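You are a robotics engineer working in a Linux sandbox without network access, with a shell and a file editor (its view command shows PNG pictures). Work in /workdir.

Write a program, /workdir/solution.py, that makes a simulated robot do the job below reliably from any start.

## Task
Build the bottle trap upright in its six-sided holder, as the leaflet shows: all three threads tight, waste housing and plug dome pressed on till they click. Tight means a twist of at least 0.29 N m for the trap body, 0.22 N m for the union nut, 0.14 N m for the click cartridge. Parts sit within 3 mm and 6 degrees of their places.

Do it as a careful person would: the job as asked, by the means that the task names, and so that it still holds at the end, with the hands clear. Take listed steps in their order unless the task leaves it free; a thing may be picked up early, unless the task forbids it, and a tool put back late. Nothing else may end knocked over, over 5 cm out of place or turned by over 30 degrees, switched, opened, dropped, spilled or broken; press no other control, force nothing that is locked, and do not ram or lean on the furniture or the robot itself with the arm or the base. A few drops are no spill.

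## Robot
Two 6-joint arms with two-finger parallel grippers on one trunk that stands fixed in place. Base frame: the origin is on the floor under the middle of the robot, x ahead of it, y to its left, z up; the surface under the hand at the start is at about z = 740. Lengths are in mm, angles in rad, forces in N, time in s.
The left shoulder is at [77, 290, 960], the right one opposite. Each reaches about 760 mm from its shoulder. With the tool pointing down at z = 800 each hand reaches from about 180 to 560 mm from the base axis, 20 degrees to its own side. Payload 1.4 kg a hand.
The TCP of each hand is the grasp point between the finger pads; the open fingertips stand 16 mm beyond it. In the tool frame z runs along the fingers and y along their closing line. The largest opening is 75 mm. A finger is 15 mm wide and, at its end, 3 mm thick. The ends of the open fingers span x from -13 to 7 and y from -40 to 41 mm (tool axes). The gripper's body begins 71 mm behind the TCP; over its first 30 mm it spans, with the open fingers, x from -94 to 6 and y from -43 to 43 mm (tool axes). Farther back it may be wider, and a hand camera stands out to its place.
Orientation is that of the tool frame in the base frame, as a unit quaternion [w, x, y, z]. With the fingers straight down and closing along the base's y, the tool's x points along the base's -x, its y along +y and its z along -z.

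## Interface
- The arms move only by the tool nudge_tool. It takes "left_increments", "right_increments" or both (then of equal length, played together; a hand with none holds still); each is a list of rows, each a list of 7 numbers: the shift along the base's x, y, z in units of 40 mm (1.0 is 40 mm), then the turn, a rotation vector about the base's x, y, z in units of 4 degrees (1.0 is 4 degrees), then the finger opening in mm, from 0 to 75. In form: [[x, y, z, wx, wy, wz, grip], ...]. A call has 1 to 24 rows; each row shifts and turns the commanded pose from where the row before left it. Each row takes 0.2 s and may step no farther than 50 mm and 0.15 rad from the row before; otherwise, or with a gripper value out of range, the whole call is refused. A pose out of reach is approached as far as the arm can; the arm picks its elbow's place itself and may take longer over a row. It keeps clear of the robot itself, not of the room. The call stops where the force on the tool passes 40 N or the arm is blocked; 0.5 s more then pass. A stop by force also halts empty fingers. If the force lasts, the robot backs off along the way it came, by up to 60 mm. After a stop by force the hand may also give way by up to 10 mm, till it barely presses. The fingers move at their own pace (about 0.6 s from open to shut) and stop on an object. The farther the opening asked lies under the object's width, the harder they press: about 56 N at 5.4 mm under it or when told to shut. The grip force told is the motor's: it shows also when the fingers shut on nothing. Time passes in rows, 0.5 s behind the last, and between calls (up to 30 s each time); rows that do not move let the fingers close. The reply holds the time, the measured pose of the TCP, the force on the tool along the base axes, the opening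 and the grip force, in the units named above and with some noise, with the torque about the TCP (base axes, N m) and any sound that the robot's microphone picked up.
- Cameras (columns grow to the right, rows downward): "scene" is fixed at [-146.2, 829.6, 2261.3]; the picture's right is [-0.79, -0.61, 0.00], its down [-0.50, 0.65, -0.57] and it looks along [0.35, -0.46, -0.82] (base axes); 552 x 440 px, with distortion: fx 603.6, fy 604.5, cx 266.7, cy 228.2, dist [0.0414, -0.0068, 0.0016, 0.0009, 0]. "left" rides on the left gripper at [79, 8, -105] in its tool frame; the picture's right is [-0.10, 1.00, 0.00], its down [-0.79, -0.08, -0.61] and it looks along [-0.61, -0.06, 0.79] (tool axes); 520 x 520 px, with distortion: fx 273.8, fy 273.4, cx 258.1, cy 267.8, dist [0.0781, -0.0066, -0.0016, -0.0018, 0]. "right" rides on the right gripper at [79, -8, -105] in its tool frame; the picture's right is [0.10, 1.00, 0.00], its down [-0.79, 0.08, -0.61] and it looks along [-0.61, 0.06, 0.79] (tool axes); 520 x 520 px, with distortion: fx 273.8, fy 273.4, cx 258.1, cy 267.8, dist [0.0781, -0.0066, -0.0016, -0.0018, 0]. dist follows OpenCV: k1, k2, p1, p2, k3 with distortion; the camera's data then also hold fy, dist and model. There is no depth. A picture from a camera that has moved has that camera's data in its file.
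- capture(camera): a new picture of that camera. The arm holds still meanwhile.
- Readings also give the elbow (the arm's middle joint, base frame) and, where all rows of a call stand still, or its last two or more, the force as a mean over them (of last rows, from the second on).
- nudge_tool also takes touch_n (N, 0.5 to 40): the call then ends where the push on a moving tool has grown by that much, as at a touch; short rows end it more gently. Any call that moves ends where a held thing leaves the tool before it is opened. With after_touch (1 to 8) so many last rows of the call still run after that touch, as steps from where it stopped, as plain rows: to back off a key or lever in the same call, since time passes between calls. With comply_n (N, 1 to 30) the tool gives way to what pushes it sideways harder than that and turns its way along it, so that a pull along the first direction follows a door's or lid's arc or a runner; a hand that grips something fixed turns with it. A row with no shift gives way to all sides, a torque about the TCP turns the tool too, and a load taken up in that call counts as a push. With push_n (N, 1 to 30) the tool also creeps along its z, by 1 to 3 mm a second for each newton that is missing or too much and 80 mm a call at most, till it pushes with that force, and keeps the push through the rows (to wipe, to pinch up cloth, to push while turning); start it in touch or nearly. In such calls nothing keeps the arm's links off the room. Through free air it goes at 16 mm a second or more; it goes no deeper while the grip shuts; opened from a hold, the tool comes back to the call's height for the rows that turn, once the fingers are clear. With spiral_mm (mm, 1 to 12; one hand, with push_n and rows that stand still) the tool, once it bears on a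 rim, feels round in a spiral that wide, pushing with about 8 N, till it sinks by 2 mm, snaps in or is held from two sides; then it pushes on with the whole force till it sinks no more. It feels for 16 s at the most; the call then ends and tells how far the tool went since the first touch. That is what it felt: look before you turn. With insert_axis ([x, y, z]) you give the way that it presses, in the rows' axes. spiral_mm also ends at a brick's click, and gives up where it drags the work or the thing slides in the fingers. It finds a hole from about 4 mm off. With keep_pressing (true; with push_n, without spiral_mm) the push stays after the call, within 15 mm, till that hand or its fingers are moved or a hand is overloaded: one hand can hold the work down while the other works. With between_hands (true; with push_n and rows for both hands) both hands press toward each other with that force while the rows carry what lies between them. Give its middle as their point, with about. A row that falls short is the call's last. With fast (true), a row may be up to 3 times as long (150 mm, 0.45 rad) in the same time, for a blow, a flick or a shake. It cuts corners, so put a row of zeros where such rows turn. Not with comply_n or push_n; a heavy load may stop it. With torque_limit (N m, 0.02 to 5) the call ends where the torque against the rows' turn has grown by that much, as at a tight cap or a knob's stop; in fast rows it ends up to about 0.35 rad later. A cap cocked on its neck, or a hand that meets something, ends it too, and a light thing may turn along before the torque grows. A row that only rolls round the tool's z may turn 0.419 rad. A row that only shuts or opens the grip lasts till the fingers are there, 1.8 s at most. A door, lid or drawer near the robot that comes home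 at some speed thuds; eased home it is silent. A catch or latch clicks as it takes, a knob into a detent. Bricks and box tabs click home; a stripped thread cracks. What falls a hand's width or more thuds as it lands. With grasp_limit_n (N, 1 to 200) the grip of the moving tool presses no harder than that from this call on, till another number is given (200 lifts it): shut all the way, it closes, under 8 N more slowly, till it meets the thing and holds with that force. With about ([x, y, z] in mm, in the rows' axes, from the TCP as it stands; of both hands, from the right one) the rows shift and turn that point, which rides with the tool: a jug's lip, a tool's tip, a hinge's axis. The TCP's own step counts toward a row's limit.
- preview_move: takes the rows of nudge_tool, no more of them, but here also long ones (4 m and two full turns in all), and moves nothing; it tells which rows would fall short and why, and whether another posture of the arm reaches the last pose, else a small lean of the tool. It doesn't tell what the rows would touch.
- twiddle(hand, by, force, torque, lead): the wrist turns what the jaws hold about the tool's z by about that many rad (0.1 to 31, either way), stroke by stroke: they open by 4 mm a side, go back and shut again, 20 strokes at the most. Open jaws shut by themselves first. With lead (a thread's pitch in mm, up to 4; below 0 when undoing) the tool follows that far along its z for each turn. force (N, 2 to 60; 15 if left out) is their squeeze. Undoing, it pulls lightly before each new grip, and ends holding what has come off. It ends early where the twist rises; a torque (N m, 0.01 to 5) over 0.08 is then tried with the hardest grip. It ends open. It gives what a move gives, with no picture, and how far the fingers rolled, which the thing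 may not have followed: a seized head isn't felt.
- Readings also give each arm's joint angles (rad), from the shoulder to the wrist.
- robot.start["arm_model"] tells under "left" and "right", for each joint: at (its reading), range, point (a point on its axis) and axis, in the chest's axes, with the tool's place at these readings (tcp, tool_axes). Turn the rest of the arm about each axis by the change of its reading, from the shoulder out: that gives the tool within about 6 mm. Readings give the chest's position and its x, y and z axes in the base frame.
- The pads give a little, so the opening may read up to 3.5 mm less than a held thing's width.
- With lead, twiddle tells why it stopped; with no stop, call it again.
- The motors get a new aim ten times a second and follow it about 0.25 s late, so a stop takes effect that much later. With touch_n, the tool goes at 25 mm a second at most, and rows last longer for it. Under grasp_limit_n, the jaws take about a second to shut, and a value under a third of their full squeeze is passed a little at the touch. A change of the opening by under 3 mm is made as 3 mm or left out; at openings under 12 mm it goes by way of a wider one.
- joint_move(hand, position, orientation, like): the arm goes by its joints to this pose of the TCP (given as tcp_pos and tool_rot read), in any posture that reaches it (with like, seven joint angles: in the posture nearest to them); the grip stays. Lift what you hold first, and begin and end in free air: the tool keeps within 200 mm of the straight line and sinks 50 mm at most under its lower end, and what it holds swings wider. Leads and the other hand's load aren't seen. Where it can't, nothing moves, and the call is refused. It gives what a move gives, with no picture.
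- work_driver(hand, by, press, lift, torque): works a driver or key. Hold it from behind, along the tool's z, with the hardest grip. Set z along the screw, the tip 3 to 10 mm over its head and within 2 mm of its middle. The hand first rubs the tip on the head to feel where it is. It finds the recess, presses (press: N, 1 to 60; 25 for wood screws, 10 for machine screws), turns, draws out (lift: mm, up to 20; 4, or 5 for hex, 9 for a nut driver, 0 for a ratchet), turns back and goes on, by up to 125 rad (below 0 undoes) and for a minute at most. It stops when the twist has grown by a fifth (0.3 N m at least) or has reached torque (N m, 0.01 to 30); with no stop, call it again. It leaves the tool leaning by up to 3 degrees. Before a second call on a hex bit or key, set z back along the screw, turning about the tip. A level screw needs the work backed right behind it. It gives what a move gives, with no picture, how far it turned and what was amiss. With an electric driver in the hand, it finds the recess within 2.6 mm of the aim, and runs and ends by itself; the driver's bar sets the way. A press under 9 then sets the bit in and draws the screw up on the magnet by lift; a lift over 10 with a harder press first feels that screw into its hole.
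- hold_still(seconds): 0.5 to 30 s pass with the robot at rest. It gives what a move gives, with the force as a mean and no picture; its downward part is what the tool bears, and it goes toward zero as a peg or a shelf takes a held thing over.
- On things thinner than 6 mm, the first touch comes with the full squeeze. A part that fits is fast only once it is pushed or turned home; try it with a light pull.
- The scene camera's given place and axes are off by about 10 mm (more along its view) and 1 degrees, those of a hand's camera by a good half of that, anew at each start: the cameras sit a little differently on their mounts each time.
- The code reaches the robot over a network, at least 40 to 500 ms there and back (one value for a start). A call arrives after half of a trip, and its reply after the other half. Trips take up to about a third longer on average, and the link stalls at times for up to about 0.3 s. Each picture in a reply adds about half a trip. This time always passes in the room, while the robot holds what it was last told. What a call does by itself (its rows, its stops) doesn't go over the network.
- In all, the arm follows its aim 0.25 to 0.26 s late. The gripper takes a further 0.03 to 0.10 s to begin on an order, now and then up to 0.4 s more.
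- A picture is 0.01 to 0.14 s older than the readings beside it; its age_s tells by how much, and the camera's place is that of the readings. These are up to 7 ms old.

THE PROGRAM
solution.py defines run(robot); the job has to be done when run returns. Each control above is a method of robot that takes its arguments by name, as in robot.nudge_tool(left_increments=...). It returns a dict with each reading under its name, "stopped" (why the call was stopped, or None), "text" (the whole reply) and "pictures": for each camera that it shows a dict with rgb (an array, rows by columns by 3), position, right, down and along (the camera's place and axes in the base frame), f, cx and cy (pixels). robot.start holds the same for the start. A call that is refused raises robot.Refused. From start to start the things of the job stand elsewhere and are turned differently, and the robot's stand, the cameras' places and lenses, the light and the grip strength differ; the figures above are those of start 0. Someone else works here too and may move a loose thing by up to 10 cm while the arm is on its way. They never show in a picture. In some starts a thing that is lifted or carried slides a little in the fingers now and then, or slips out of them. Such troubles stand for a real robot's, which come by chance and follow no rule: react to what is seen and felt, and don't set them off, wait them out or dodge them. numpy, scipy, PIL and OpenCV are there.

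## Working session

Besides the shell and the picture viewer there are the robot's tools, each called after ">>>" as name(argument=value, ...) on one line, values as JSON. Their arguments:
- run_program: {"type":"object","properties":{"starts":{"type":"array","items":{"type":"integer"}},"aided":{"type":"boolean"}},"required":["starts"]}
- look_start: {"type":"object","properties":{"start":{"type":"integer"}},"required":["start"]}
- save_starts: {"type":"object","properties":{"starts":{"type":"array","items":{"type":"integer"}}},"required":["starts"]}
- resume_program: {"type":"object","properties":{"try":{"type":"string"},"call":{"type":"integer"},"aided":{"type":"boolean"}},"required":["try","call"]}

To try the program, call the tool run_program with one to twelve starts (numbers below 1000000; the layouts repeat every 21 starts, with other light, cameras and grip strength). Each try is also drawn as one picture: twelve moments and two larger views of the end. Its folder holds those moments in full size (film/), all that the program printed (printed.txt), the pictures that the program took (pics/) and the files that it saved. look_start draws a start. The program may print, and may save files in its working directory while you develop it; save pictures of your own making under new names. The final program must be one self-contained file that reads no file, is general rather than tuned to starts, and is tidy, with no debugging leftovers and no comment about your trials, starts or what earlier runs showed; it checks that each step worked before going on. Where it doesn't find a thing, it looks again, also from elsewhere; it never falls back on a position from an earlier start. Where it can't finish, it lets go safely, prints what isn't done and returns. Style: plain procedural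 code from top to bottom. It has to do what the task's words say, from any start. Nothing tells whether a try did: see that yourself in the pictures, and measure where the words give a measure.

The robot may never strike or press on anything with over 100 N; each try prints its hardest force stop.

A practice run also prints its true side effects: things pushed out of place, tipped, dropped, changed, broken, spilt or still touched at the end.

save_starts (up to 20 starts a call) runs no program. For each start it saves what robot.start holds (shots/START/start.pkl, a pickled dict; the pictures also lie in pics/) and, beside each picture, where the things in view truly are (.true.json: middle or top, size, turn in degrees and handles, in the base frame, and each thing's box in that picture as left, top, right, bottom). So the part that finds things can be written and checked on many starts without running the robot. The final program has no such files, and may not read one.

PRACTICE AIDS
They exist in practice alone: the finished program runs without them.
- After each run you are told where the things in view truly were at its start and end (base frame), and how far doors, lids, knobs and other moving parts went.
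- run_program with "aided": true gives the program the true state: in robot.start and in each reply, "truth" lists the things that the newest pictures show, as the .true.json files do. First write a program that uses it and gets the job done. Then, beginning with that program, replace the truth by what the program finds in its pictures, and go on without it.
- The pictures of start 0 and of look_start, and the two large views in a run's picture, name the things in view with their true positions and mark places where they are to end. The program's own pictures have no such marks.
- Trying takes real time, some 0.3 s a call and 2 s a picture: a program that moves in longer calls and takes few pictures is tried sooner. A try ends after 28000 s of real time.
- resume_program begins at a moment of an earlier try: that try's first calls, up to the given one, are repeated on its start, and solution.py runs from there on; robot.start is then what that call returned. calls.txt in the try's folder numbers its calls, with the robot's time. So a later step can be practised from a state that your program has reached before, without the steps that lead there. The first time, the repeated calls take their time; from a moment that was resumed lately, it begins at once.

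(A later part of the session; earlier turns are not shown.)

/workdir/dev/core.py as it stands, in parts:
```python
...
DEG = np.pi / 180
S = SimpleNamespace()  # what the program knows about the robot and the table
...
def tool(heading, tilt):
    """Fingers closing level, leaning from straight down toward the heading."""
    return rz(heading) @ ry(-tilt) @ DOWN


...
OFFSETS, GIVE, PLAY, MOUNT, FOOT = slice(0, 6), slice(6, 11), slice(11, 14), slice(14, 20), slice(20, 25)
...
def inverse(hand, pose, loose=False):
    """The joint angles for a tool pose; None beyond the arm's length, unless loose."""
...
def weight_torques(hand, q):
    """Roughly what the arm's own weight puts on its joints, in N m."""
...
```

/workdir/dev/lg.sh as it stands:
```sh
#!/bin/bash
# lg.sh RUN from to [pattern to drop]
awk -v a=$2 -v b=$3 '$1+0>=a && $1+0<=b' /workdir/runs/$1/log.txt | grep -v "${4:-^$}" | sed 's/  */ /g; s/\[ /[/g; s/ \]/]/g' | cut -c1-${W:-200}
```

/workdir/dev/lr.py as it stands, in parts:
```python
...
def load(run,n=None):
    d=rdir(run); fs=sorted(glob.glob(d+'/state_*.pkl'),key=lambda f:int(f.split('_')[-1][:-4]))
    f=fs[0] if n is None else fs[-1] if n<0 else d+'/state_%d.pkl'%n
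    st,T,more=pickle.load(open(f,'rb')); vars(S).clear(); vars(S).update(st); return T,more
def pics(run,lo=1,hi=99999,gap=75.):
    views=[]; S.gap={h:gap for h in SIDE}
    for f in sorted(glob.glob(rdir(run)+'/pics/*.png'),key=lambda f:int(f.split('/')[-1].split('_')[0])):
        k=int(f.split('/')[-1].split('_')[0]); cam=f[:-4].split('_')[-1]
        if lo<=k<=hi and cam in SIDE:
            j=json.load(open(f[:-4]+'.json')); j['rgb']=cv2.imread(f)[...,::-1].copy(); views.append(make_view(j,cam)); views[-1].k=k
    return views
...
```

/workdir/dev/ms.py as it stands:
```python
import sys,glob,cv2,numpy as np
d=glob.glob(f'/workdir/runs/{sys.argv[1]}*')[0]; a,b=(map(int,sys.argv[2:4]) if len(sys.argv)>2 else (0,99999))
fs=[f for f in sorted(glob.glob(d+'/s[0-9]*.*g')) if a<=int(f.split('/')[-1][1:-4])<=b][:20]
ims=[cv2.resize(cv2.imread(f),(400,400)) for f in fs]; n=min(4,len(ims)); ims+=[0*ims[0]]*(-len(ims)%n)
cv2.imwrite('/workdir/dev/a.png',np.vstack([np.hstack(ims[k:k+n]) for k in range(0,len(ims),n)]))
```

```bash
cd /workdir/dev; cat src/66_find.py; sed -n 1,135p src/60_cal.py; cat dv.py
```

```text
# How each paint differs from the table's, as logarithms of red over green and of green over blue.
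PAINTS = {"table": (0, 0), "plain": (0.13, -0.09), "wood": (0.4, 0.32), "red": (1.1, 0.29), "blue": (-0.4, -0.68), "brass": (0.41, 1.26)}
# What gives a part away, as paint_spots takes it. The tube mirrors the table, but its mouth is dark.
PATCHES = {"plain": ("plain", 22, 17, 52, 12), "seal": ("black", 12, 27.5, 42, 3), "tube": ("black", 98, 5, 24, 4), "washer": ("blue", 14, 18, 36, 2),
           "gasket": ("red", 6, 25, 42, 2), "cartridge": ("brass", 14, 6, 32, 2)}


def shows(view, points):
    """Which points of space are in a picture's free part."""
    return in_sight(view, pixels(view, points)) & ((points - view.pose[0]) @ view.pose[1][:, 2] > 20)


def table_grid(cell):
    x, y = np.meshgrid(np.arange(-360, 381, cell), np.arange(-600, 601, cell), indexing="ij")
    return place(S.fixed["holder"], np.dstack([x, y, 0 * x]))


def paint(view, name):
    """Where a picture shows one of the paints, or black."""
    if not hasattr(view, "paints"):
        logs = np.log(cv2.GaussianBlur(view.rgb.astype(np.float32), (0, 0), 1) + 6)
        spots = table_grid(15)[6:-14, 6:-6].reshape(-1, 3)
        spots = spots[shows(view, spots)]
        logs -= np.median(sample(logs, pixels(view, spots)) if len(spots) > 20 else logs[:200].reshape(-1, 3), 0)
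        view.paints = cdist((logs[..., :2] - logs[..., 1:]).reshape(-1, 2), list(PAINTS.values())).argmin(1).reshape(view.hidden.shape).astype(np.uint8)
        view.black = logs.mean(2) < -1.15
    return np.float32(view.black if name == "black" else view.paints == list(PAINTS).index(name))


def leaflet_outline(eye):
    """The leaflet's lower edge and the lower ends of its sides."""
    slope = ry(LEAFLET_LEAN)[:, 2]
    foot = [([0, y, 0], [0, 1, 0]) for y in np.linspace(-LEAFLET_HALF, LEAFLET_HALF, 30)]
    sides = [(up * slope + [0, y, 0], slope) for y in (-LEAFLET_HALF, LEAFLET_HALF) for up in np.arange(4, 70, 4)]
    return [np.array(column, float) for column in zip(*foot, *sides)]


def find_leaflet(views):
    """Finds the leaflet by where it covers the table."""
    start = S.fixed["leaflet"]
    line = place(start, [[20, y, 20] for y in range(-300, 301, 50)])
    views = sorted(views, key=lambda view: -shows(view, line).sum())[:8]
    masks = [SimpleNamespace(**{**vars(view), "edges": {}, "planes": cv2.GaussianBlur(np.dstack([40 * paint(view, "table")] * 3), (0, 0), 1.2)})
             for view in views]
    guesses = [(start[0], start[1] @ rz(a * DEG)) for a in sorted(range(-20, 21, 4), key=abs)]
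    S.fixed["leaflet"] = locate(masks, leaflet_outline, guesses, spread_in(start[1], [30, 75, 0.5], [0.1, 0.1, 3])).pose
    S.leaflet_doubt = np.zeros(3)


def past_leaflet(view, points):
    """Which points the leaflet doesn't cover, seen from a camera."""
    page = invert(compose(S.fixed["leaflet"], (np.zeros(3), ry(LEAFLET_LEAN))))
    eye, points = place(page, view.pose[0]), place(page, points)
    crossing = eye + (points - eye) * (eye[0] / np.minimum(eye[0] - points[..., :1], -1e-6))
    return (points[..., 0] < 0) | (np.abs(crossing[..., 1]) > LEAFLET_HALF + 5)


def paint_spots(views, colour, height, radius, clear, count):
    """The places at a height over the table where the pictures agree on a ring of paint with none at the distance clear round it."""
    cell = 5
    grid = table_grid(cell) + height * UP
    total, weights = 0, 0.1
    for view in views:
        sight = view.pose[0] - grid
        weight = shows(view, grid) * past_leaflet(view, grid) * (sight[..., 2] / norm(sight)) ** 2 * (300 / np.maximum(norm(sight), 250)) ** 2
        total, weights = total + weight * sample(paint(view, colour), pixels(view, grid)), weights + weight
    plan = cv2.GaussianBlur(np.float32(total / weights), (0, 0), 0.6)
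    cells = np.dstack(np.indices(plan.shape)[::-1])
    ring, round_it = ([sample(plan, cells + r / cell * level(a)[:2]) for a in np.arange(12) * np.pi / 6] for r in (radius, clear))
    page = place(invert(S.fixed["leaflet"]), grid)
    free = (page[..., 0] < -5) | (np.abs(page[..., 1]) > LEAFLET_HALF + 15)
    scores = (free * (np.mean(ring, 0) - np.percentile(round_it, 75, 0))).ravel()
    grid, paints = grid.reshape(-1, 3), (free * plan ** 3).ravel() + 1e-9
    spots = [grid[k] for k in peaks(scores, grid, 0.9 * clear, count) if scores[k] > max(0.25 * scores.max(), 0.05)]
    for _ in range(3):
        spots = [np.average(grid, 0, paints * (norm(grid - spot) < 0.9 * clear)) for spot in spots]
    return spots


def rest_poses(name, fallen):
    """The ways in which a part may rest on the table: lists of its turns, and its middle's height."""
    part, yaws = PARTS[name], np.arange(0, 360, 15) * DEG
    turns = yaws[:4] if name == "cup" else yaws if name == "body" else [0]
    upright = [([rz(yaw) @ rx(flip) for yaw in turns], part.height / 2) for flip in (0, np.pi)]
    lying = [([rz(yaw) @ rx(np.pi / 2 + part.slope) @ rz(roll) for yaw in yaws], part.lying) for roll in ((-0.25, np.pi + 0.25) if name == "body" else (0,))]
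    if not fallen:
        return lying if name in ("body", "cartridge") else upright[:1]
    return upright[:1 if name in ("seal", "tube", "gasket") else 2] * (name != "cartridge") + lying * (part.height > 15)


def ground_under(spot):
    """The height of the table, the rack's rails or the wooden plates at a spot."""
    tops = [TABLE + middle[2] + half[2] for name, blocks in FIXED_BLOCKS.items() for middle, half in blocks[:2]
            if (np.abs(place(invert(S.fixed[name]), spot) - middle)[:2] < np.add(half[:2], 3)).all()]
    return max([TABLE] + tops)


def best_views(views, spot, radius):
    """The few nearest pictures that show all of a spot from above."""
    ring = spot + radius * np.array([level(a) for a in np.arange(6)] + [UP])
    merits = [(shows(view, ring) & past_leaflet(view, ring)).mean() ** 3 * (view.pose[0] - spot)[2] / max(norm(view.pose[0] - spot), 200) ** 2
              for view in views]
    return [views[k] for k in np.argsort(merits)[::-1][:3] if merits[k] > 0.4 * max(merits)]


def fit_resting(views, name, spot, turns, height):
    """Fits a part that rests in one of some turns with its middle near a spot."""
    part = PARTS[name]
    middle = np.array([*spot[:2], ground_under(spot) + height])
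    views = best_views(views, middle, part.radius)
    if not views:
        return SimpleNamespace(score=0)
    lies, perched = not standing((0, turns[0] * np.sign(turns[0][2, 2]))), name == "cartridge"
    spread = spread_in(np.eye(3), [7, 7, 5 if perched else 2], [7 if perched else 2] * 2 + [8] if lies else [0.5, 0.5, 8 if len(turns) > 1 else 0.01])
    outline = part_outline(name, anchor=part.height / 2, spacing=4)
    fit = locate(views, outline, [(middle, R) for R in turns], spread)
    alone = [fit_pose([view], outline, fit.pose, [2] * 3 + [DEG] * 3, (3, 1.5)) for view in views]
    fit.score = np.average([own.support for own in alone], weights=[own.count + 1 for own in alone]) - 0.005 * fit.strayed
    fit.pose = place(fit.pose, -part.height / 2 * UP), fit.pose[1]
    return fit


def find_parts(views, names, fallen=False):
    """Finds parts in pictures of the table, the clearest first, away from those that are known; gives the names of those not found."""
    finds, spots = [], {}
    for name in names:
        part = PARTS[name]
        for turns, height in rest_poses(name, fallen):
            key = PATCHES.get(name, PATCHES["plain"]) if name != "tube" or height > part.radius else PATCHES["plain"]
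            if key not in spots:
                spots[key] = paint_spots(views, *key)
            for spot in spots[key]:
                if all(norm((spot - centre_of(other, pose))[:2]) > 15 for other, pose in S.places.items() if other not in names):
                    finds.append((fit_resting(views, name, spot, turns, height), name))
    missing, taken = list(names), []
    for fit, name in sorted(finds, key=lambda find: -find[0].score):
        if name in missing and fit.score > 0.35:
            middle, colour = centre_of(name, fit.pose), PATCHES.get(name, PATCHES["plain"])[0]
            if all(norm((middle - at)[:2]) > 35 for at, its_colour in taken if its_colour == colour):
                S.places[name] = fit.pose
                missing.remove(name)
                taken.append((middle, colour))
    S.finds = finds
    return missing
# ---------------------------------------------------------------- learning the arms' errors

# The holder's place and turn, the rack's against it, and how each seems to lean in pictures.
WORLD_SPREAD = np.r_[40, 40, 4 * DEG, 2, 2, 0.3 * DEG, [0.7 * DEG] * 4]


def begin(robot):
    S.robot, S.read, S.gap, S.fixed, S.places, S.sightings, S.mounts = robot, {}, {}, {}, {}, [], {}
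    S.built, S.hold, S.unseen, S.leaflet_doubt = [], {}, True, np.array([25, 100, 0])
    note(robot.start)
    S.command = dict(S.read)
    S.grip = {hand: 75.0 for hand in SIDE}
    S.errors = {hand: ERROR_USUAL.copy() for hand in SIDE}
    S.world = np.zeros(len(WORLD_SPREAD))


def measure_mount(views):
    """Finds how a hand's camera sits on its mount from the fingers' outline in its pictures."""
    hand = views[0].hand
    lens, points, tangents = mount(hand), [], []
    for side in (1, -1):
        corners = (FINGER + [0, views[0].gap / 2, 0]) * [1, side, 1] - lens[0]
        for a, b, count in zip(corners, corners[1:], (8, 8, 4, 2, 10, 12)):
            points += [a + (b - a) * (k + 0.5) / count for k in range(count)]
            tangents += [side * unit(a - b)] * count
    bare = [SimpleNamespace(lens=v.lens, planes=v.planes, hidden=0 * v.hidden, hand=None, pose=(np.zeros(3), lens[1])) for v in views]
    fit = fit_pose(bare, lambda eye: (np.array(points), np.array(tangents)), (np.zeros(3), np.eye(3)), [12] * 3 + [DEG] * 3,
                   (30, 22, 15, 10, 7, 5, 3, 2, 1.5), np.array([1.0, 0, 0]))
    if fit.support > 0.7:
        error = -np.r_[fit.pose[0], turn_vector(fit.pose[1])]
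        S.mounts[hand] = error, whitener(fit.information / len(views), 0.1, 0.03 * DEG)
        if not S.sightings:
            S.errors[hand][MOUNT] = error


def whitener(information, shift_floor, turn_floor):
    """The matrix that scales a pose's misses by how well a fit has told them."""
    spread = 2 * np.linalg.inv(information + np.diag([1e-3] * 3 + [1] * 3)) + np.diag([shift_floor ** 2] * 3 + [turn_floor ** 2] * 3)
    return np.linalg.cholesky(np.linalg.inv(spread)).T


def plate_poses(world):
    holder = S.first_guess[0] + [*world[:2], 0], rz(world[2]) @ S.first_guess[1]
    return {"holder": holder, "rack": compose(holder, (RACK_FROM_HOLDER + [*world[3:5], 0], rz(world[5])))}


def sighting_misses(hand, values):
    """How far the plates, as a hand has seen them, lie from where these errors and this world would put them."""
    errors, world = values[:len(ERROR_USUAL)], values[len(ERROR_USUAL):]
    plates, lens = plate_poses(world), mount(hand, errors)
    leans = {"holder": turn([*world[6:8], 0]), "rack": turn([*world[8:10], 0])}
    midway = shoulder(hand) + [430, 0, -160], DOWN  # here the readings tell the tool's place well, whatever its lean
    misses = [(real_pose(hand, inverse(hand, midway), errors)[0] - midway[0]) / 2, np.zeros(3),
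              S.mounts[hand][1] @ (errors[MOUNT] - S.mounts[hand][0]) if hand in S.mounts else np.zeros(6)]
    for seen in S.sightings:
        if seen.hand == hand:
            at, R = plates[seen.name]
            lens_pose = compose(real_pose(hand, seen.q, errors, seen.torques), lens)
            at, R = compose(seen.lens_pose, compose(invert(lens_pose), (at, leans[seen.name] @ R)))
            misses.append(seen.scale @ np.r_[at - seen.pose[0], cv2.Rodrigues(R @ seen.pose[1].T)[0][:, 0]])
    return np.concatenate(misses)


def update_errors():
    """One robust least-squares step for both arms' errors and the plates' places."""
    count = len(ERROR_USUAL)
    spread = np.r_[ERROR_SPREAD, ERROR_SPREAD, WORLD_SPREAD]
    usual = np.r_[ERROR_USUAL, ERROR_USUAL, 0 * WORLD_SPREAD]
    values = np.r_[S.errors["left"], S.errors["right"], S.world]
    misses, slopes = [], []
    for k, hand in enumerate(SIDE):
        own = np.r_[k * count:(k + 1) * count, 2 * count:len(values)]
        misses.append(sighting_misses(hand, values[own]))
        slopes.append(np.zeros((len(misses[-1]), len(values))))
        for column, nudge in zip(own, 1e-3 * np.diag(spread[own])):
            slopes[-1][:, column] = (sighting_misses(hand, values[own] + nudge) - misses[-1]) / 1e-3
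    misses, J = np.concatenate(misses), np.vstack(slopes)
    trust = np.ones(len(misses))
    for _ in range(5):
        step = -np.linalg.solve(J.T @ (J * trust[:, None]) + np.eye(len(values)), J.T @ (trust * misses) + (values - usual) / spread)
        trust = np.repeat(1 / (1 + ((misses + J @ step).reshape(-1, 6) ** 2).sum(1) / 25), 6)
    values = values + step * spread
    S.errors = {"left": values[:count], "right": values[count:2 * count]}
    S.world = values[2 * count:]
    S.fixed.update(plate_poses(S.world))


def learn_from(view):
    """Adds what a hand's picture shows of holder and rack to what is known of the arm."""
    known = sum(seen.hand == view.hand for seen in S.sightings)
    q = inverse(view.hand, view.read, loose=True)
    count = len(S.sightings)
    for name in PLATES:
        fit = sight_plate(view, name, 90 if known < 2 else 40 if known < 8 else 10)
        if fit:
            S.sightings.append(SimpleNamespace(hand=view.hand, name=name, q=q, torques=weight_torques(view.hand, q), lens_pose=view.pose,
                                               pose=fit.pose, scale=whitener(fit.information, 0.3, 0.3 * DEG)))
    if len(S.sightings) > count:
        update_errors()
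        locate_view(view)


def viewpoint(hand, target, R, distance, spot=(0.0, -0.4)):
    """The tool's pose from which the target shows at a spot of the picture's free half."""
    lens, axes = mount(hand, S.errors[hand])
    return target - distance * R @ axes @ unit(np.array([*spot, 1])) - R @ lens, R


def calibrate(hand, count=12):
    """Looks at holder and rack from many postures; gives the pictures."""
    random, postures, views = np.random.default_rng(1), [], []
    for k in range(count):
        choices, room = [], room_for(hand)
        for _ in range(600):
            target = S.fixed["holder" if random.random() < 0.8 else "rack"][0]
            R = tool(bearing(target - shoulder(hand)) + random.uniform(-1.3, 1.3), random.uniform(-0.4, 1.0)) @ rz(random.normal() * 0.3)
            pose = viewpoint(hand, target, R, random.uniform(210, 420), (random.uniform(-0.3, 0.3), random.uniform(-0.55, -0.35)))
            if slack(hand, pose) > 0.1 and pose[0][2] > TABLE + (200 if k < 2 else 160) and room(pose) > 35:
                q = inverse(hand, pose)
                choices.append((min([norm(q - seen) for seen in postures], default=-norm(q - inverse(hand, aim(hand), True))), q, pose))
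            if len(choices) > 25:
                break
        choices.sort(key=lambda choice: choice[0])
        if choices:
            _, q, pose = choices[len(choices) // 3 if 0 < k < 3 else -1]
            postures.append(q)
            travel(hand, pose)
            views.append(look(hand))
            if k < 2:
                measure_mount(views)
                locate_view(views[-1])
            learn_from(views[-1])
    measure_mount(views)
    update_errors()
    return views
for _f in ('core','dbg'): exec(compile(open(f'/workdir/dev/{_f}.py').read(),f'/workdir/dev/{_f}.py','exec'))
```

```bash
cd /workdir/dev; ls ../runs | tail -8; grep -n "=====" ../runs/044_start18/log.txt | sed 's/  */ /g' | tr '\n' ';' | cut -c1-2000; echo; W=170 ./lg.sh 044_start18 205 290 'reg '
```

```text
043_start8
044_start1
044_start14
044_start15
044_start18
044_start4
044_start8
045_start4
3: 85 ===== clear_cartridge t145 cpu42;4: 85 ===== build_in cup t145 cpu42;11: 102 ===== put_in cup left t193 cpu43;34: 136 ===== build_in seal t225 cpu47;41: 146 ===== put_in seal right t240 cpu48;59: 171 ===== build_in body t274 cpu51;66: 189 ===== put_in body left t294 cpu52;85: 218 ===== tighten body t330 cpu56;109: 259 ===== build_in tube t441 cpu57;117: 285 ===== put_in tube left t466 cpu58;140: 330 ===== build_in washer t514 cpu61;147: 342 ===== put_in washer right t530 cpu62;183: 405 ===== build_in nut t594 cpu67;191: 430 ===== put_in nut right t624 cpu69;206: 469 ===== tighten nut t664 cpu71;239: 524 ===== build_in housing t789 cpu74;246: 539 ===== put_in housing left t805 cpu74;271: 588 ===== build_in gasket t857 cpu78;278: 604 ===== put_in gasket right t875 cpu79;292: 627 ===== build_in strainer t910 cpu82;300: 648 ===== put_in strainer right t932 cpu83;315: 672 ===== build_in cartridge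 t957 cpu85;

 213 lowered 6.2 of 6.0 at [515.3 -94.1 867.4] lag [0.8 -0. -0.9] F [-2.0, 0.2, 3.5] T [0.15, 0.24, -0.06] gap 39.2
 218 see body 0.66(0.65)/318 moved [1.4 1.2 -0.7] at [1.4 1.2 97.3] lean [0.3 0.1] T[body [528.0, -96.0] yaw 33.0 tilt 0 z [802.0, 874.0]]
 218 SEAT body True
 218 ===== tighten body t330 cpu56
 219 strokes [22. 84. -36.]
 225 send1 at [519.8 -103.5 875.2] lag [2.2 -1. 0.3] F [-4.9, -1.4, -1.1] T [0.04, 0.07, 0.02] gap 39.4
 227 send25 at [517.2 -96.4 874.3] lag [1.6 -0.6 0.1] F [-6.4, -5.0, 0.8] T [-0.05, -0.02, 0.0] gap 39.4
 230 send1 at [519.7 -104.4 874.6] lag [2.6 -0.3 -0.2] F [3.7, 1.5, 3.4] T [-0.02, 0.16, 0.05] gap 38.9
 231 send24 at [517.8 -95.2 873.3] lag [1.1 -1.8 0.] F [-5.0, -3.5, -0.4] T [0.05, -0.01, 0.06] gap 38.9
 234 send1 at [520.9 -104.3 873.7] lag [1.3 -0.4 -0.4] F [-3.1, -0.2, -0.2] T [0.03, 0.0, 0.02] gap 38.9
 235 send24 at [517.6 -96.8 872.5] lag [1.3 -0.2 -0.2] F [-6.1, -4.8, 0.4] T [0.02, -0.05, 0.12] gap 38.9
 238 send1 at [520.5 -105.3 872.6] lag [1.7 0.6 -0.3] F [-2.4, -0.9, 1.9] T [-0.06, 0.11, -0.02] gap 39.4
 239 send24 at [517.9 -96.1 871.1] lag [1. -0.9 0.2] F [-4.7, -3.4, -0.1] T [0.01, 0.0, 0.07] gap 39.2
 242 send1 at [522.5 -104.6 871.7] lag [-0.3 -0.1 -0.4] F [3.7, 1.2, 1.9] T [-0.05, -0.01, -0.04] gap 39.4
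 243 send24 at [517.7 -97.9 870.7] lag [1.2 0.9 -0.4] F [-4.4, -4.6, 0.1] T [0.02, -0.01, 0.06] gap 39.4
 246 send1 at [523.1 -104.8 870.4] lag [-0.9 0.1 -0.1] F [2.0, 0.3, 2.3] T [-0.05, -0.05, 0.01] gap 39.6
 248 send48 at [517.8 -98.7 870.2] lag [1. 1.6 -0.9] F [4.3, 1.8, 2.3] T [-0.07, 0.13, 0.1] gap 39.6
 251 send1 at [522.9 -105.5 870.5] lag [-0.7 0.8 -1.2] F [0.9, 0.6, 0.2] T [0.01, -0.06, 0.04] gap 40.0
 252 send48 at [519.9 -105.9 870.7] lag [0. 0. 0.] F [-4.3, -1.2, -2.4] T [-0.02, -0.02, 0.02] gap 40.0
 253 send1 at [520.3 -104.8 869.9] lag [0.1 0.7 -0.6] F [-4.8, -2.2, -0.9] T [-0.09, -0.04, 0.21] gap 40.0
 254 send1 at [520.1 -104.6 870.1] lag [0.2 0.4 -0.8] F [5.4, 1.0, 3.8] T [-0.16, 0.1, 0.44] gap 40.0
 255 send1 at [520.4 -105.3 870.] lag [-0.2 1.2 -0.7] F [3.8, 0.9, 3.0] T [-0.14, -0.04, 0.53] gap 40.0
 256 send1 at [520.2 -104.6 869.8] lag [-0.1 0.7 -0.5] F [-1.3, -1.4, 1.8] T [-0.17, -0.03, 0.71] gap 40.0
 257 send1 at [520.4 -104.4 869.8] lag [-0.2 -0.2 -0.] F [-5.1, -2.1, 0.2] T [-0.08, -0.08, 0.06] gap 40.0
 259 screwed body 747
 259 ===== build_in tube t441 cpu57
 259 direct tube 130 0.84
 259 take tube left 0 [0. 48.] q2 2.54
 261 resting tube 14 0.62/138 [-0.4 -0.5 1.5] [-0.1 0. -0.] T[tube [438.0, 327.0] yaw -125.0 tilt 0 z [740.0, 840.0]]
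 268 resting tube 4 0.52/119 [1.8 1. 0.5] [-0.1 -0. -0.] T[tube [438.0, 327.0] yaw -125.0 tilt 0 z [740.0, 840.0]]
 275 resting tube 4 0.54/119 [-1.4 0.2 0.9] [-0. 0.1 0.] T[tube [438.0, 327.0] yaw -125.0 tilt 0 z [740.0, 840.0]]
 285 held tube 0.76/119 [0.6 -0.3 -1.2] [0. 1.3 -0.] gap 31.2 T[tube [413.0, 327.0] yaw -125.0 tilt 1 z [785.0, 886.0]]
 285 taken True gap 31.2
 285 ===== put_in tube left t466 cpu58
 289 watch True right [453. -197. 921.]
```

```bash
cd /workdir/dev; for s in 1 4 8 14 15 18; do a=$(grep "put_in seal" ../runs/044_start$s/log.txt | awk '{print $1}'); b=$(grep "build_in body" ../runs/044_start$s/log.txt | awk '{print $1}'); echo "--- $s"; W=150 ./lg.sh 044_start$s $((a-1)) $b 'reg \|direct\|take \|see cup' | sed 's/T\[seal .* tilt/tilt/'; done; sed -n 150,166p ../runs/044_start1/calls.txt | cut -c1-250
```

```text
--- 1
 142 held seal 0.72/108 [-2. -0.2 -1.1] [-2.4 -0.3 1.4] gap 4.9 tilt 4 z [805.0, 813.0]]
 142 taken True gap 4.9
 142 ===== put_in seal right t215 cpu48
 146 watch True left [453. 71. 852.]
 148 see seal 0.77(0.66)/201 moved [-1.6 -2.4 1.3] at [-4. -0.6 88.] lean [0.1 0.2] tilt 0 z [828.0, 832.0]]
 151 see seal 0.77(0.75)/199 moved [0.4 2. -1.1] at [0.3 1.4 75.3] lean [0.6 -0.5] tilt 0 z [816.0, 820.0]]
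 156 see seal 0.74(0.70)/201 moved [-0.7 -1.3 0.3] at [0.6 -0.9 74.] lean [0.1 -0.6] tilt 1 z [814.0, 818.0]]
 159 see seal 0.75(0.71)/205 moved [0.8 -1.5 0.3] at [1.2 -2.3 74.] lean [-0.1 -0.2] tilt 1 z [813.0, 819.0]]
 173 see seal 0.57(0.51)/148 moved [0.2 0.6 -0.] at [0.2 0.6 54.] lean [0.8 0.5] tilt 14 z [790.0, 811.0]]
 173 SEAT seal True
 173 ===== build_in body t247 cpu52
--- 4
 143 held seal 0.65/107 [-1.1 -0. -0.5] [-0.9 0.4 0.7] gap 4.6 tilt 2 z [802.0, 808.0]]
 143 taken True gap 4.6
 143 ===== put_in seal right t266 cpu48
 147 watch True left [457. 176. 851.]
 149 see seal 0.65(0.60)/204 moved [-1.9 -1.9 0.5] at [-2. -2.5 87.6] lean [-0.9 -0.4] tilt 1 z [827.0, 832.0]]
 152 see seal 0.70(0.58)/203 moved [-0.4 0.4 0.1] at [0.2 0.8 75.5] lean [0.9 -1.] tilt 1 z [815.0, 820.0]]
 164 see seal 0.75(0.70)/142 moved [-0.3 0.5 -0.3] at [-0.3 0.5 53.7] lean [1. 0.] tilt 0 z [792.0, 796.0]]
 164 SEAT seal True
 164 ===== build_in body t301 cpu50
--- 8
 146 held seal 0.95/106 [-0. -0.2 -0.2] [-0.6 -0.2 0.1] gap 5.1 tilt 1 z [808.0, 813.0]]
 146 taken True gap 5.1
 146 ===== put_in seal right t244 cpu48
 149 watch True left [494. -16. 862.]
 151 see seal 0.87(0.84)/226 moved [-2. -0.7 1.5] at [-4.1 0.8 88.8] lean [0.5 0.1] tilt 0 z [829.0, 833.0]]
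 154 see seal 0.84(0.81)/232 moved [-0.4 -0. -1.4] at [0. 0.5 73.7] lean [0. 0.4] tilt 1 z [813.0, 818.0]]
 157 see seal 0.88(0.86)/234 moved [0.2 0.5 0.8] at [0.6 -0.1 74.6] lean [0.1 0.1] tilt 1 z [814.0, 819.0]]
 160 see seal 0.87(0.85)/234 moved [0.1 -0. -0.] at [0.6 -0.2 74.7] lean [0. 0.1] tilt 1 z [814.0, 819.0]]
 167 see seal 0.83(0.81)/158 moved [0.7 0.7 -0.3] at [0.7 0.7 53.7] lean [0.5 0.3] tilt 0 z [792.0, 796.0]]
 167 SEAT seal True
 167 ===== build_in body t264 cpu52
--- 14
 141 held seal 0.77/107 [-1.2 -0.1 0.1] [-0.4 0.1 0.1] gap 3.9 tilt 0 z [806.0, 810.0]]
 141 taken True gap 3.9
 141 ===== put_in seal left t264 cpu49
 144 watch True right [516. -34. 854.]
 146 see seal 0.77(0.70)/171 moved [-2.1 0.7 2.] at [-3.4 2.4 88.1] lean [-0.4 0.3] tilt 1 z [827.0, 832.0]]
 149 see seal 0.75(0.63)/167 moved [0.6 -0.1 -0.5] at [0.5 0.4 75.2] lean [0.1 0.7] tilt 0 z [815.0, 820.0]]
 152 see seal 0.75(0.69)/167 moved [0.2 -0.2 -0.5] at [1.4 -0. 74.] lean [-0. 0.5] tilt 1 z [814.0, 819.0]]
 160 see seal 0.85(0.80)/148 moved [0.8 0.4 -0.5] at [0.8 0.4 53.5] lean [1.1 0.7] tilt 0 z [792.0, 796.0]]
 160 SEAT seal True
 160 ===== build_in body t290 cpu51
--- 15
 146 held seal 0.77/108 [-2.5 0.5 -1.4] [2.5 -0.2 -1.4] gap 3.5 tilt 3 z [803.0, 811.0]]
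 146 taken True gap 3.5
 146 ===== put_in seal left t246 cpu46
 149 watch True right [455. 27. 841.]
 151 see seal 0.84(0.77)/195 moved [0.2 0.2 0.3] at [-1.8 -0.5 87.] lean [-0.9 -0.5] tilt 1 z [827.0, 832.0]]
 154 see seal 0.80(0.77)/197 moved [-0.6 -0.8 -1.] at [0.5 -0.6 74.1] lean [0.4 0.5] tilt 0 z [815.0, 819.0]]
 157 see seal 0.79(0.77)/198 moved [0.2 -0.1 0.4] at [0.6 -0.3 73.8] lean [0.4 0.6] tilt 0 z [814.0, 819.0]]
 165 see seal 0.80(0.80)/144 moved [-0.1 -1.2 -0.4] at [-0.1 -1.2 53.6] lean [0.7 0.2] tilt 0 z [792.0, 796.0]]
 165 SEAT seal True
 165 ===== build_in body t270 cpu49
--- 18
 146 held seal 0.96/108 [-0.5 -0.4 -0.6] [-0.4 -0.3 0.1] gap 5.1 tilt 0 z [807.0, 811.0]]
 146 taken True gap 5.1
 146 ===== put_in seal right t240 cpu48
 151 watch True left [485. -28. 865.]
 153 see seal 0.78(0.63)/223 moved [-1.3 -0.6 1.4] at [-3.4 -1.8 87.3] lean [0.1 -0.3] tilt 0 z [827.0, 832.0]]
 156 see seal 0.82(0.72)/231 moved [0.3 -0.7 -0.4] at [-0.1 -0.2 75.5] lean [0.1 0.1] tilt 0 z [816.0, 820.0]]
 159 see seal 0.83(0.72)/231 moved [0. 0. 0.2] at [-0.1 -0. 74.9] lean [0.1 0.2] tilt 0 z [815.0, 819.0]]
 171 see seal 0.81(0.74)/158 moved [1.3 0. -0.5] at [1.3 0. 53.5] lean [0.6 0.] tilt 0 z [792.0, 796.0]]
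 171 SEAT seal True
 171 ===== build_in body t274 cpu51
150 231.6 s capture
151 231.7 s capture
152 233.1 s nudge_tool
153 233.8 s nudge_tool
154 234.6 s nudge_tool
155 234.6 s capture
156 234.7 s capture
157 236.1 s nudge_tool
158 236.2 s capture
159 236.3 s capture
160 237.7 s nudge_tool
161 238.4 s nudge_tool
162 239.4 s nudge_tool
163 240.1 s nudge_tool
164 240.9 s nudge_tool
165 241.8 s nudge_tool
166 242.5 s nudge_tool
```

```bash
cd /workdir/dev; grep -h "!!" ../runs/044_start15/log.txt | cut -c1-330 | tail -8; ls ../runs/044_start1 | grep -v '^s0\|state_'
```

```text
 376    !! None left hand out of reach, approached as far as the arm can: row 1 (row 1: the arm would meet the other arm; short by 35.0 mm and 0.017 rad)
 377    !! None left hand out of reach, approached as far as the arm can: row 1 (row 1: the arm would meet the other arm; short by 34.0 mm and 0.017 rad)
 378    !! None left hand out of reach, approached as far as the arm can: row 1 (row 1: the arm would meet the other arm; short by 35.0 mm and 0.017 rad)
 379    !! None left hand out of reach, approached as far as the arm can: row 1 (row 1: the arm would meet the other arm; short by 34.0 mm and 0.017 rad)
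 380    !! None left hand out of reach, approached as far as the arm can: row 1 (row 1: the arm would meet the other arm; short by 35.0 mm and 0.017 rad)
 395    !! None left hand out of reach, approached as far as the arm can: row 2 (row 2: the arm would meet the other arm; short by 8.0 mm and 0.0 rad)
 396    !! None left hand out of reach, approached as far as the arm can: row 1 (row 1: the arm would meet the other arm; short by 10.0 mm and 0.0 rad)
 398    !! None left hand out of reach, approached as far as the arm can: row 1 (row 1: the arm would meet the other arm; short by 32.0 mm and 0.07 rad)
calls.txt
film
film.png
log.txt
pics
printed.txt
solution.py
```

```bash
cd /workdir/dev; W=130 ./lg.sh 044_start1 146 173 | sed 's/T\[.* tilt/tilt/'; python3 ms.py 044_start1 147 173
```

```text
 146 watch True left [453. 71. 852.]
 148 reg r [-1.1 1. 0.2] 0.69/232
 148 reg l [-2.8 2.3 2.6] 0.55/247
 148 see cup 0.73(0.66)/306 moved [0.2 0. -0.1] at [0.2 0. 65.9] lean [0.5 -0.1] tilt 0 z [748.0, 80
 148 see seal 0.77(0.66)/201 moved [-1.6 -2.4 1.3] at [-4. -0.6 88.] lean [0.1 0.2] tilt 0 z [828.0
 151 reg r [-1.6 1.6 0.3] 0.66/233
 151 reg l [-0.9 -1.9 1.4] 0.52/246
 151 see cup 0.66(0.54)/305 moved [0.3 0.3 -0.5] at [0.5 0.3 65.3] lean [0.8 0.2] tilt 0 z [748.0, 8
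 151 see seal 0.77(0.75)/199 moved [0.4 2. -1.1] at [0.3 1.4 75.3] lean [0.6 -0.5] tilt 0 z [816.0,
 156 reg r [-1.1 0.9 -0.3] 0.64/236
 156 reg l [-3.1 1.7 2.7] 0.55/247
 156 see cup 0.73(0.69)/306 moved [-0.1 -0.3 0.4] at [0.3 0.1 65.8] lean [0.9 0.1] tilt 0 z [748.0, 
 156 see seal 0.74(0.70)/201 moved [-0.7 -1.3 0.3] at [0.6 -0.9 74.] lean [0.1 -0.6] tilt 1 z [814
 159 reg r [-0.4 -0.5 -0.3] 0.67/243
 159 reg l [-3.3 1.7 2.8] 0.55/247
 159 see cup 0.74(0.72)/306 moved [-0.1 -0.1 0.1] at [0.3 -0.1 65.9] lean [0.9 -0.] tilt 0 z [748.0,
 159 see seal 0.75(0.71)/205 moved [0.8 -1.5 0.3] at [1.2 -2.3 74.] lean [-0.1 -0.2] tilt 1 z [813
 173 reg r [-0.2 -1.3 -0.3] 0.67/210
 173 reg l [-0.6 -1.6 1.4] 0.51/233
 173 see seal 0.57(0.51)/148 moved [0.2 0.6 -0.] at [0.2 0.6 54.] lean [0.8 0.5] tilt 14 z [790.0, 
 173 SEAT seal True
 173 ===== build_in body t247 cpu52
 173 direct body 64 0.62
 173 take body left 0 [-75. 72.] q2 1.36
```

View /workdir/dev/a.png

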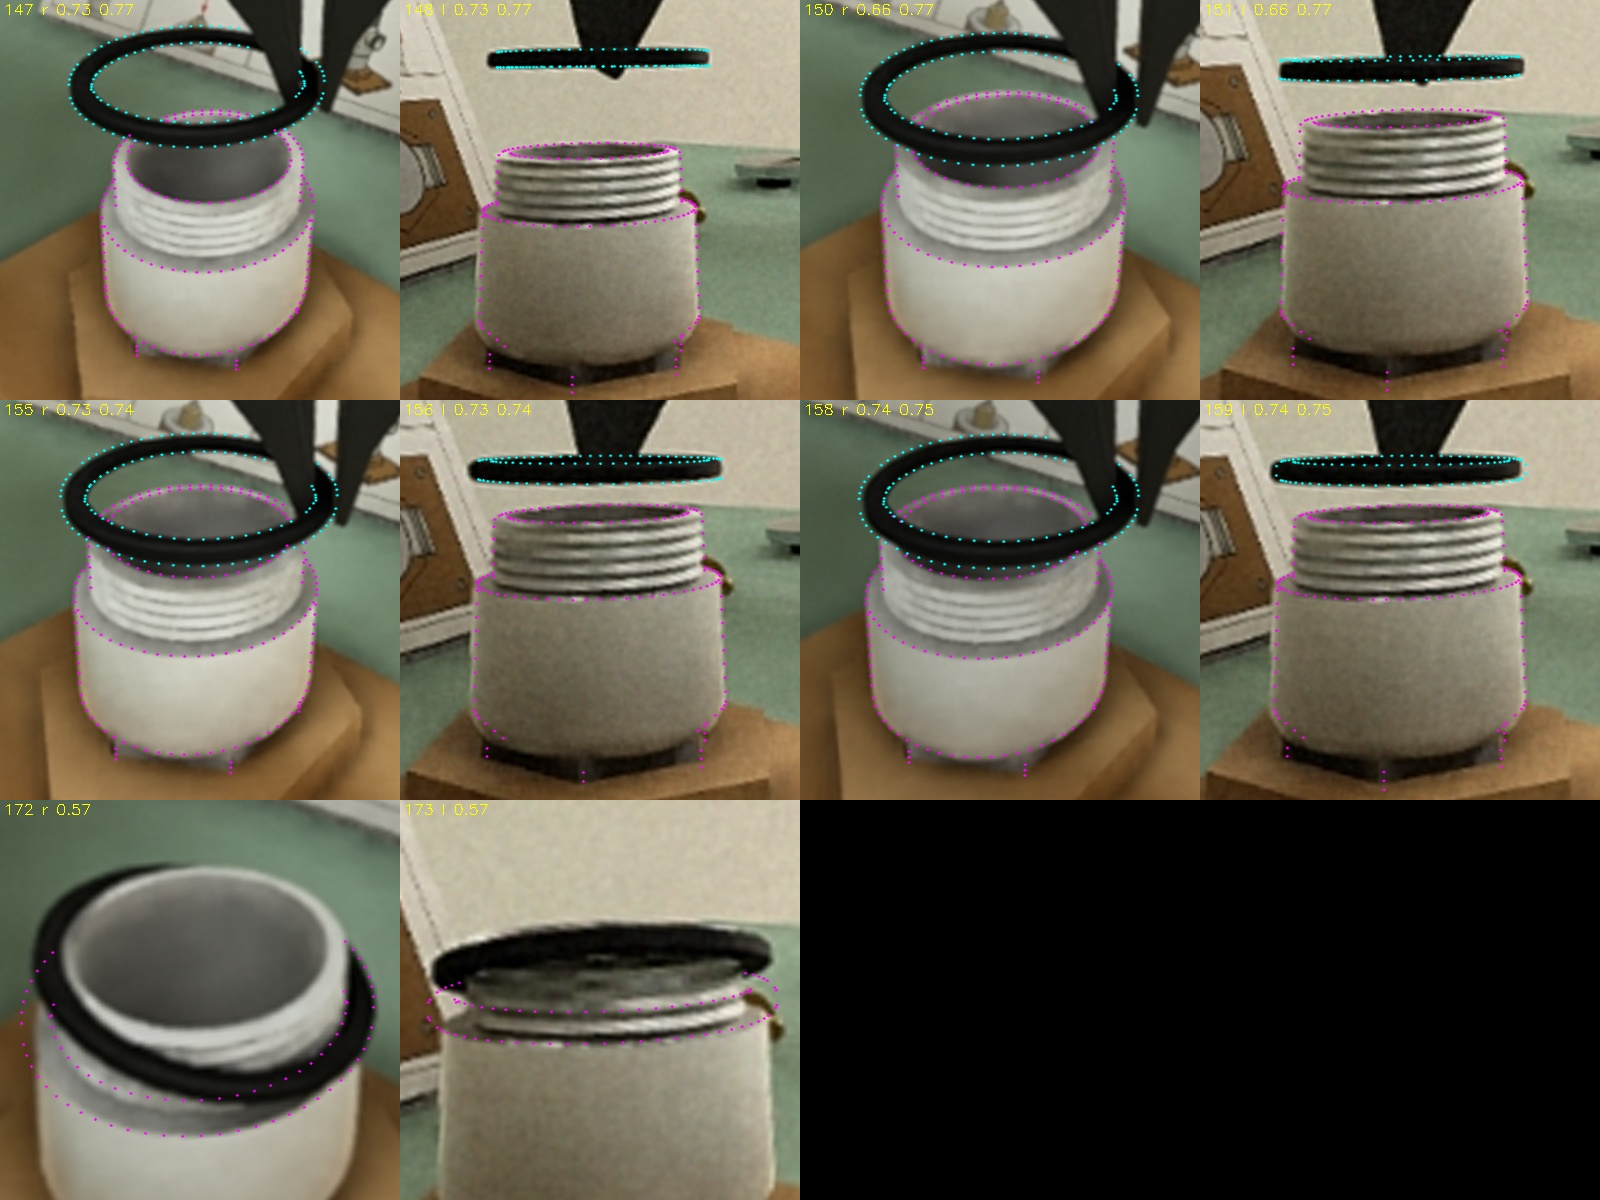

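```bash
cd /workdir/dev; export OMP_NUM_THREADS=1; cat > t9.py <<'E'
exec(open('lr.py').read())
np.set_printoptions(suppress=True,linewidth=200)
T,m=load('044_start1',142)
V=[v for v in pics('044_start1',1,400,5.) if v.hand=='right']
for v in V[-12:]:
    q=inverse('right',v.read,True)
    print(v.k,v.tool[0].round(1),(q/DEG).round(2),weight_torques('right',q).round(2), v.lens.get('age_s'))
print((S.errors['right'][PLAY]/DEG).round(2))
E
python3 t9.py; ls ../runs/044_start1/pics | tail -30 | grep png | tr '\n' ' '; cat ../runs/044_start1/pics/$(ls ../runs/044_start1/pics | grep json | tail -1)
```

```text
130 [ 463.9 -104.4  811. ] [ 12.89  32.54 131.04 -37.5   48.28 -18.79] [ 0.    8.35  3.71  1.08  0.18 -0.01] 0.093
144 [ 463.6 -104.4  810.7] [ 12.9   32.58 131.08 -37.53  48.28 -18.77] [ 0.    8.35  3.7   1.08  0.18 -0.01] 0.09
146 [ 492.9 -190.3  814.4] [  7.77  43.54  83.18  49.67  59.74 -74.45] [ 0.   10.83  4.88  0.08  0.2  -0.  ] 0.093
156 [ 491.7 -171.5  766.7] [ 10.38  48.67  85.78  40.68  60.35 -71.78] [ 0.   11.08  4.6   0.11  0.19 -0.  ] 0.081
167 [ 490.8 -186.7  818.4] [  8.38  42.9   83.28  50.09  60.06 -73.9 ] [ 0.   10.78  4.9   0.08  0.19 -0.  ] 0.095
173 [526.5 -25.7 840.4] [30.65 47.14 72.45 30.5  90.89  2.89] [ 0.   12.05  5.72  0.69 -0.   -0.  ] 0.092
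176 [530.4 -25.7 828.7] [30.44 48.88 72.02 29.22 90.89  2.87] [ 0.   12.19  5.68  0.69 -0.   -0.  ] 0.091
181 [530.9 -26.5 827.4] [30.48 48.63 72.97 28.09 91.32  2.77] [ 0.   12.15  5.67  0.7  -0.01 -0.  ] 0.084
184 [531.  -26.3 827.6] [30.65 48.7  72.81 28.2  91.84  2.76] [ 0.   12.16  5.68  0.7  -0.01  0.  ] 0.067
199 [514.9 -32.1 865.9] [31.31 42.14 75.44 32.37 93.05  3.25] [ 0.   11.56  5.77  0.7  -0.02  0.  ] 0.094
223 [445.  -94.4 858.1] [ 18.31  19.34 139.16 -38.83  61.31  -8.11] [ 0.    7.09  4.23  1.22  0.11 -0.01] 0.096
226 [445.1 -94.4 858.1] [ 18.29  19.36 139.13 -38.79  61.27  -8.13] [ 0.    7.1   4.23  1.22  0.11 -0.01] 0.079
[0.09 0.13 0.16]
176_right.png 177_left.png 181_right.png 182_left.png 184_right.png 185_left.png 199_right.png 200_left.png 202_left.png 212_left.png 216_left.png 222_left.png 223_right.png 225_left.png 226_right.png {"position": [356.6, -194.0, 828.8], "right": [-0.764, 0.6447, 0.0251], "down": [-0.115, -0.1745, 0.9779], "along": [0.6348, 0.7443, 0.2075], "f": 273.8, "cx": 258.1, "cy": 267.8, "fy": 273.4, "dist": [0.0781, -0.0066, -0.0016, -0.0018, 0], "model": "radial", "age_s": 0.079}
```

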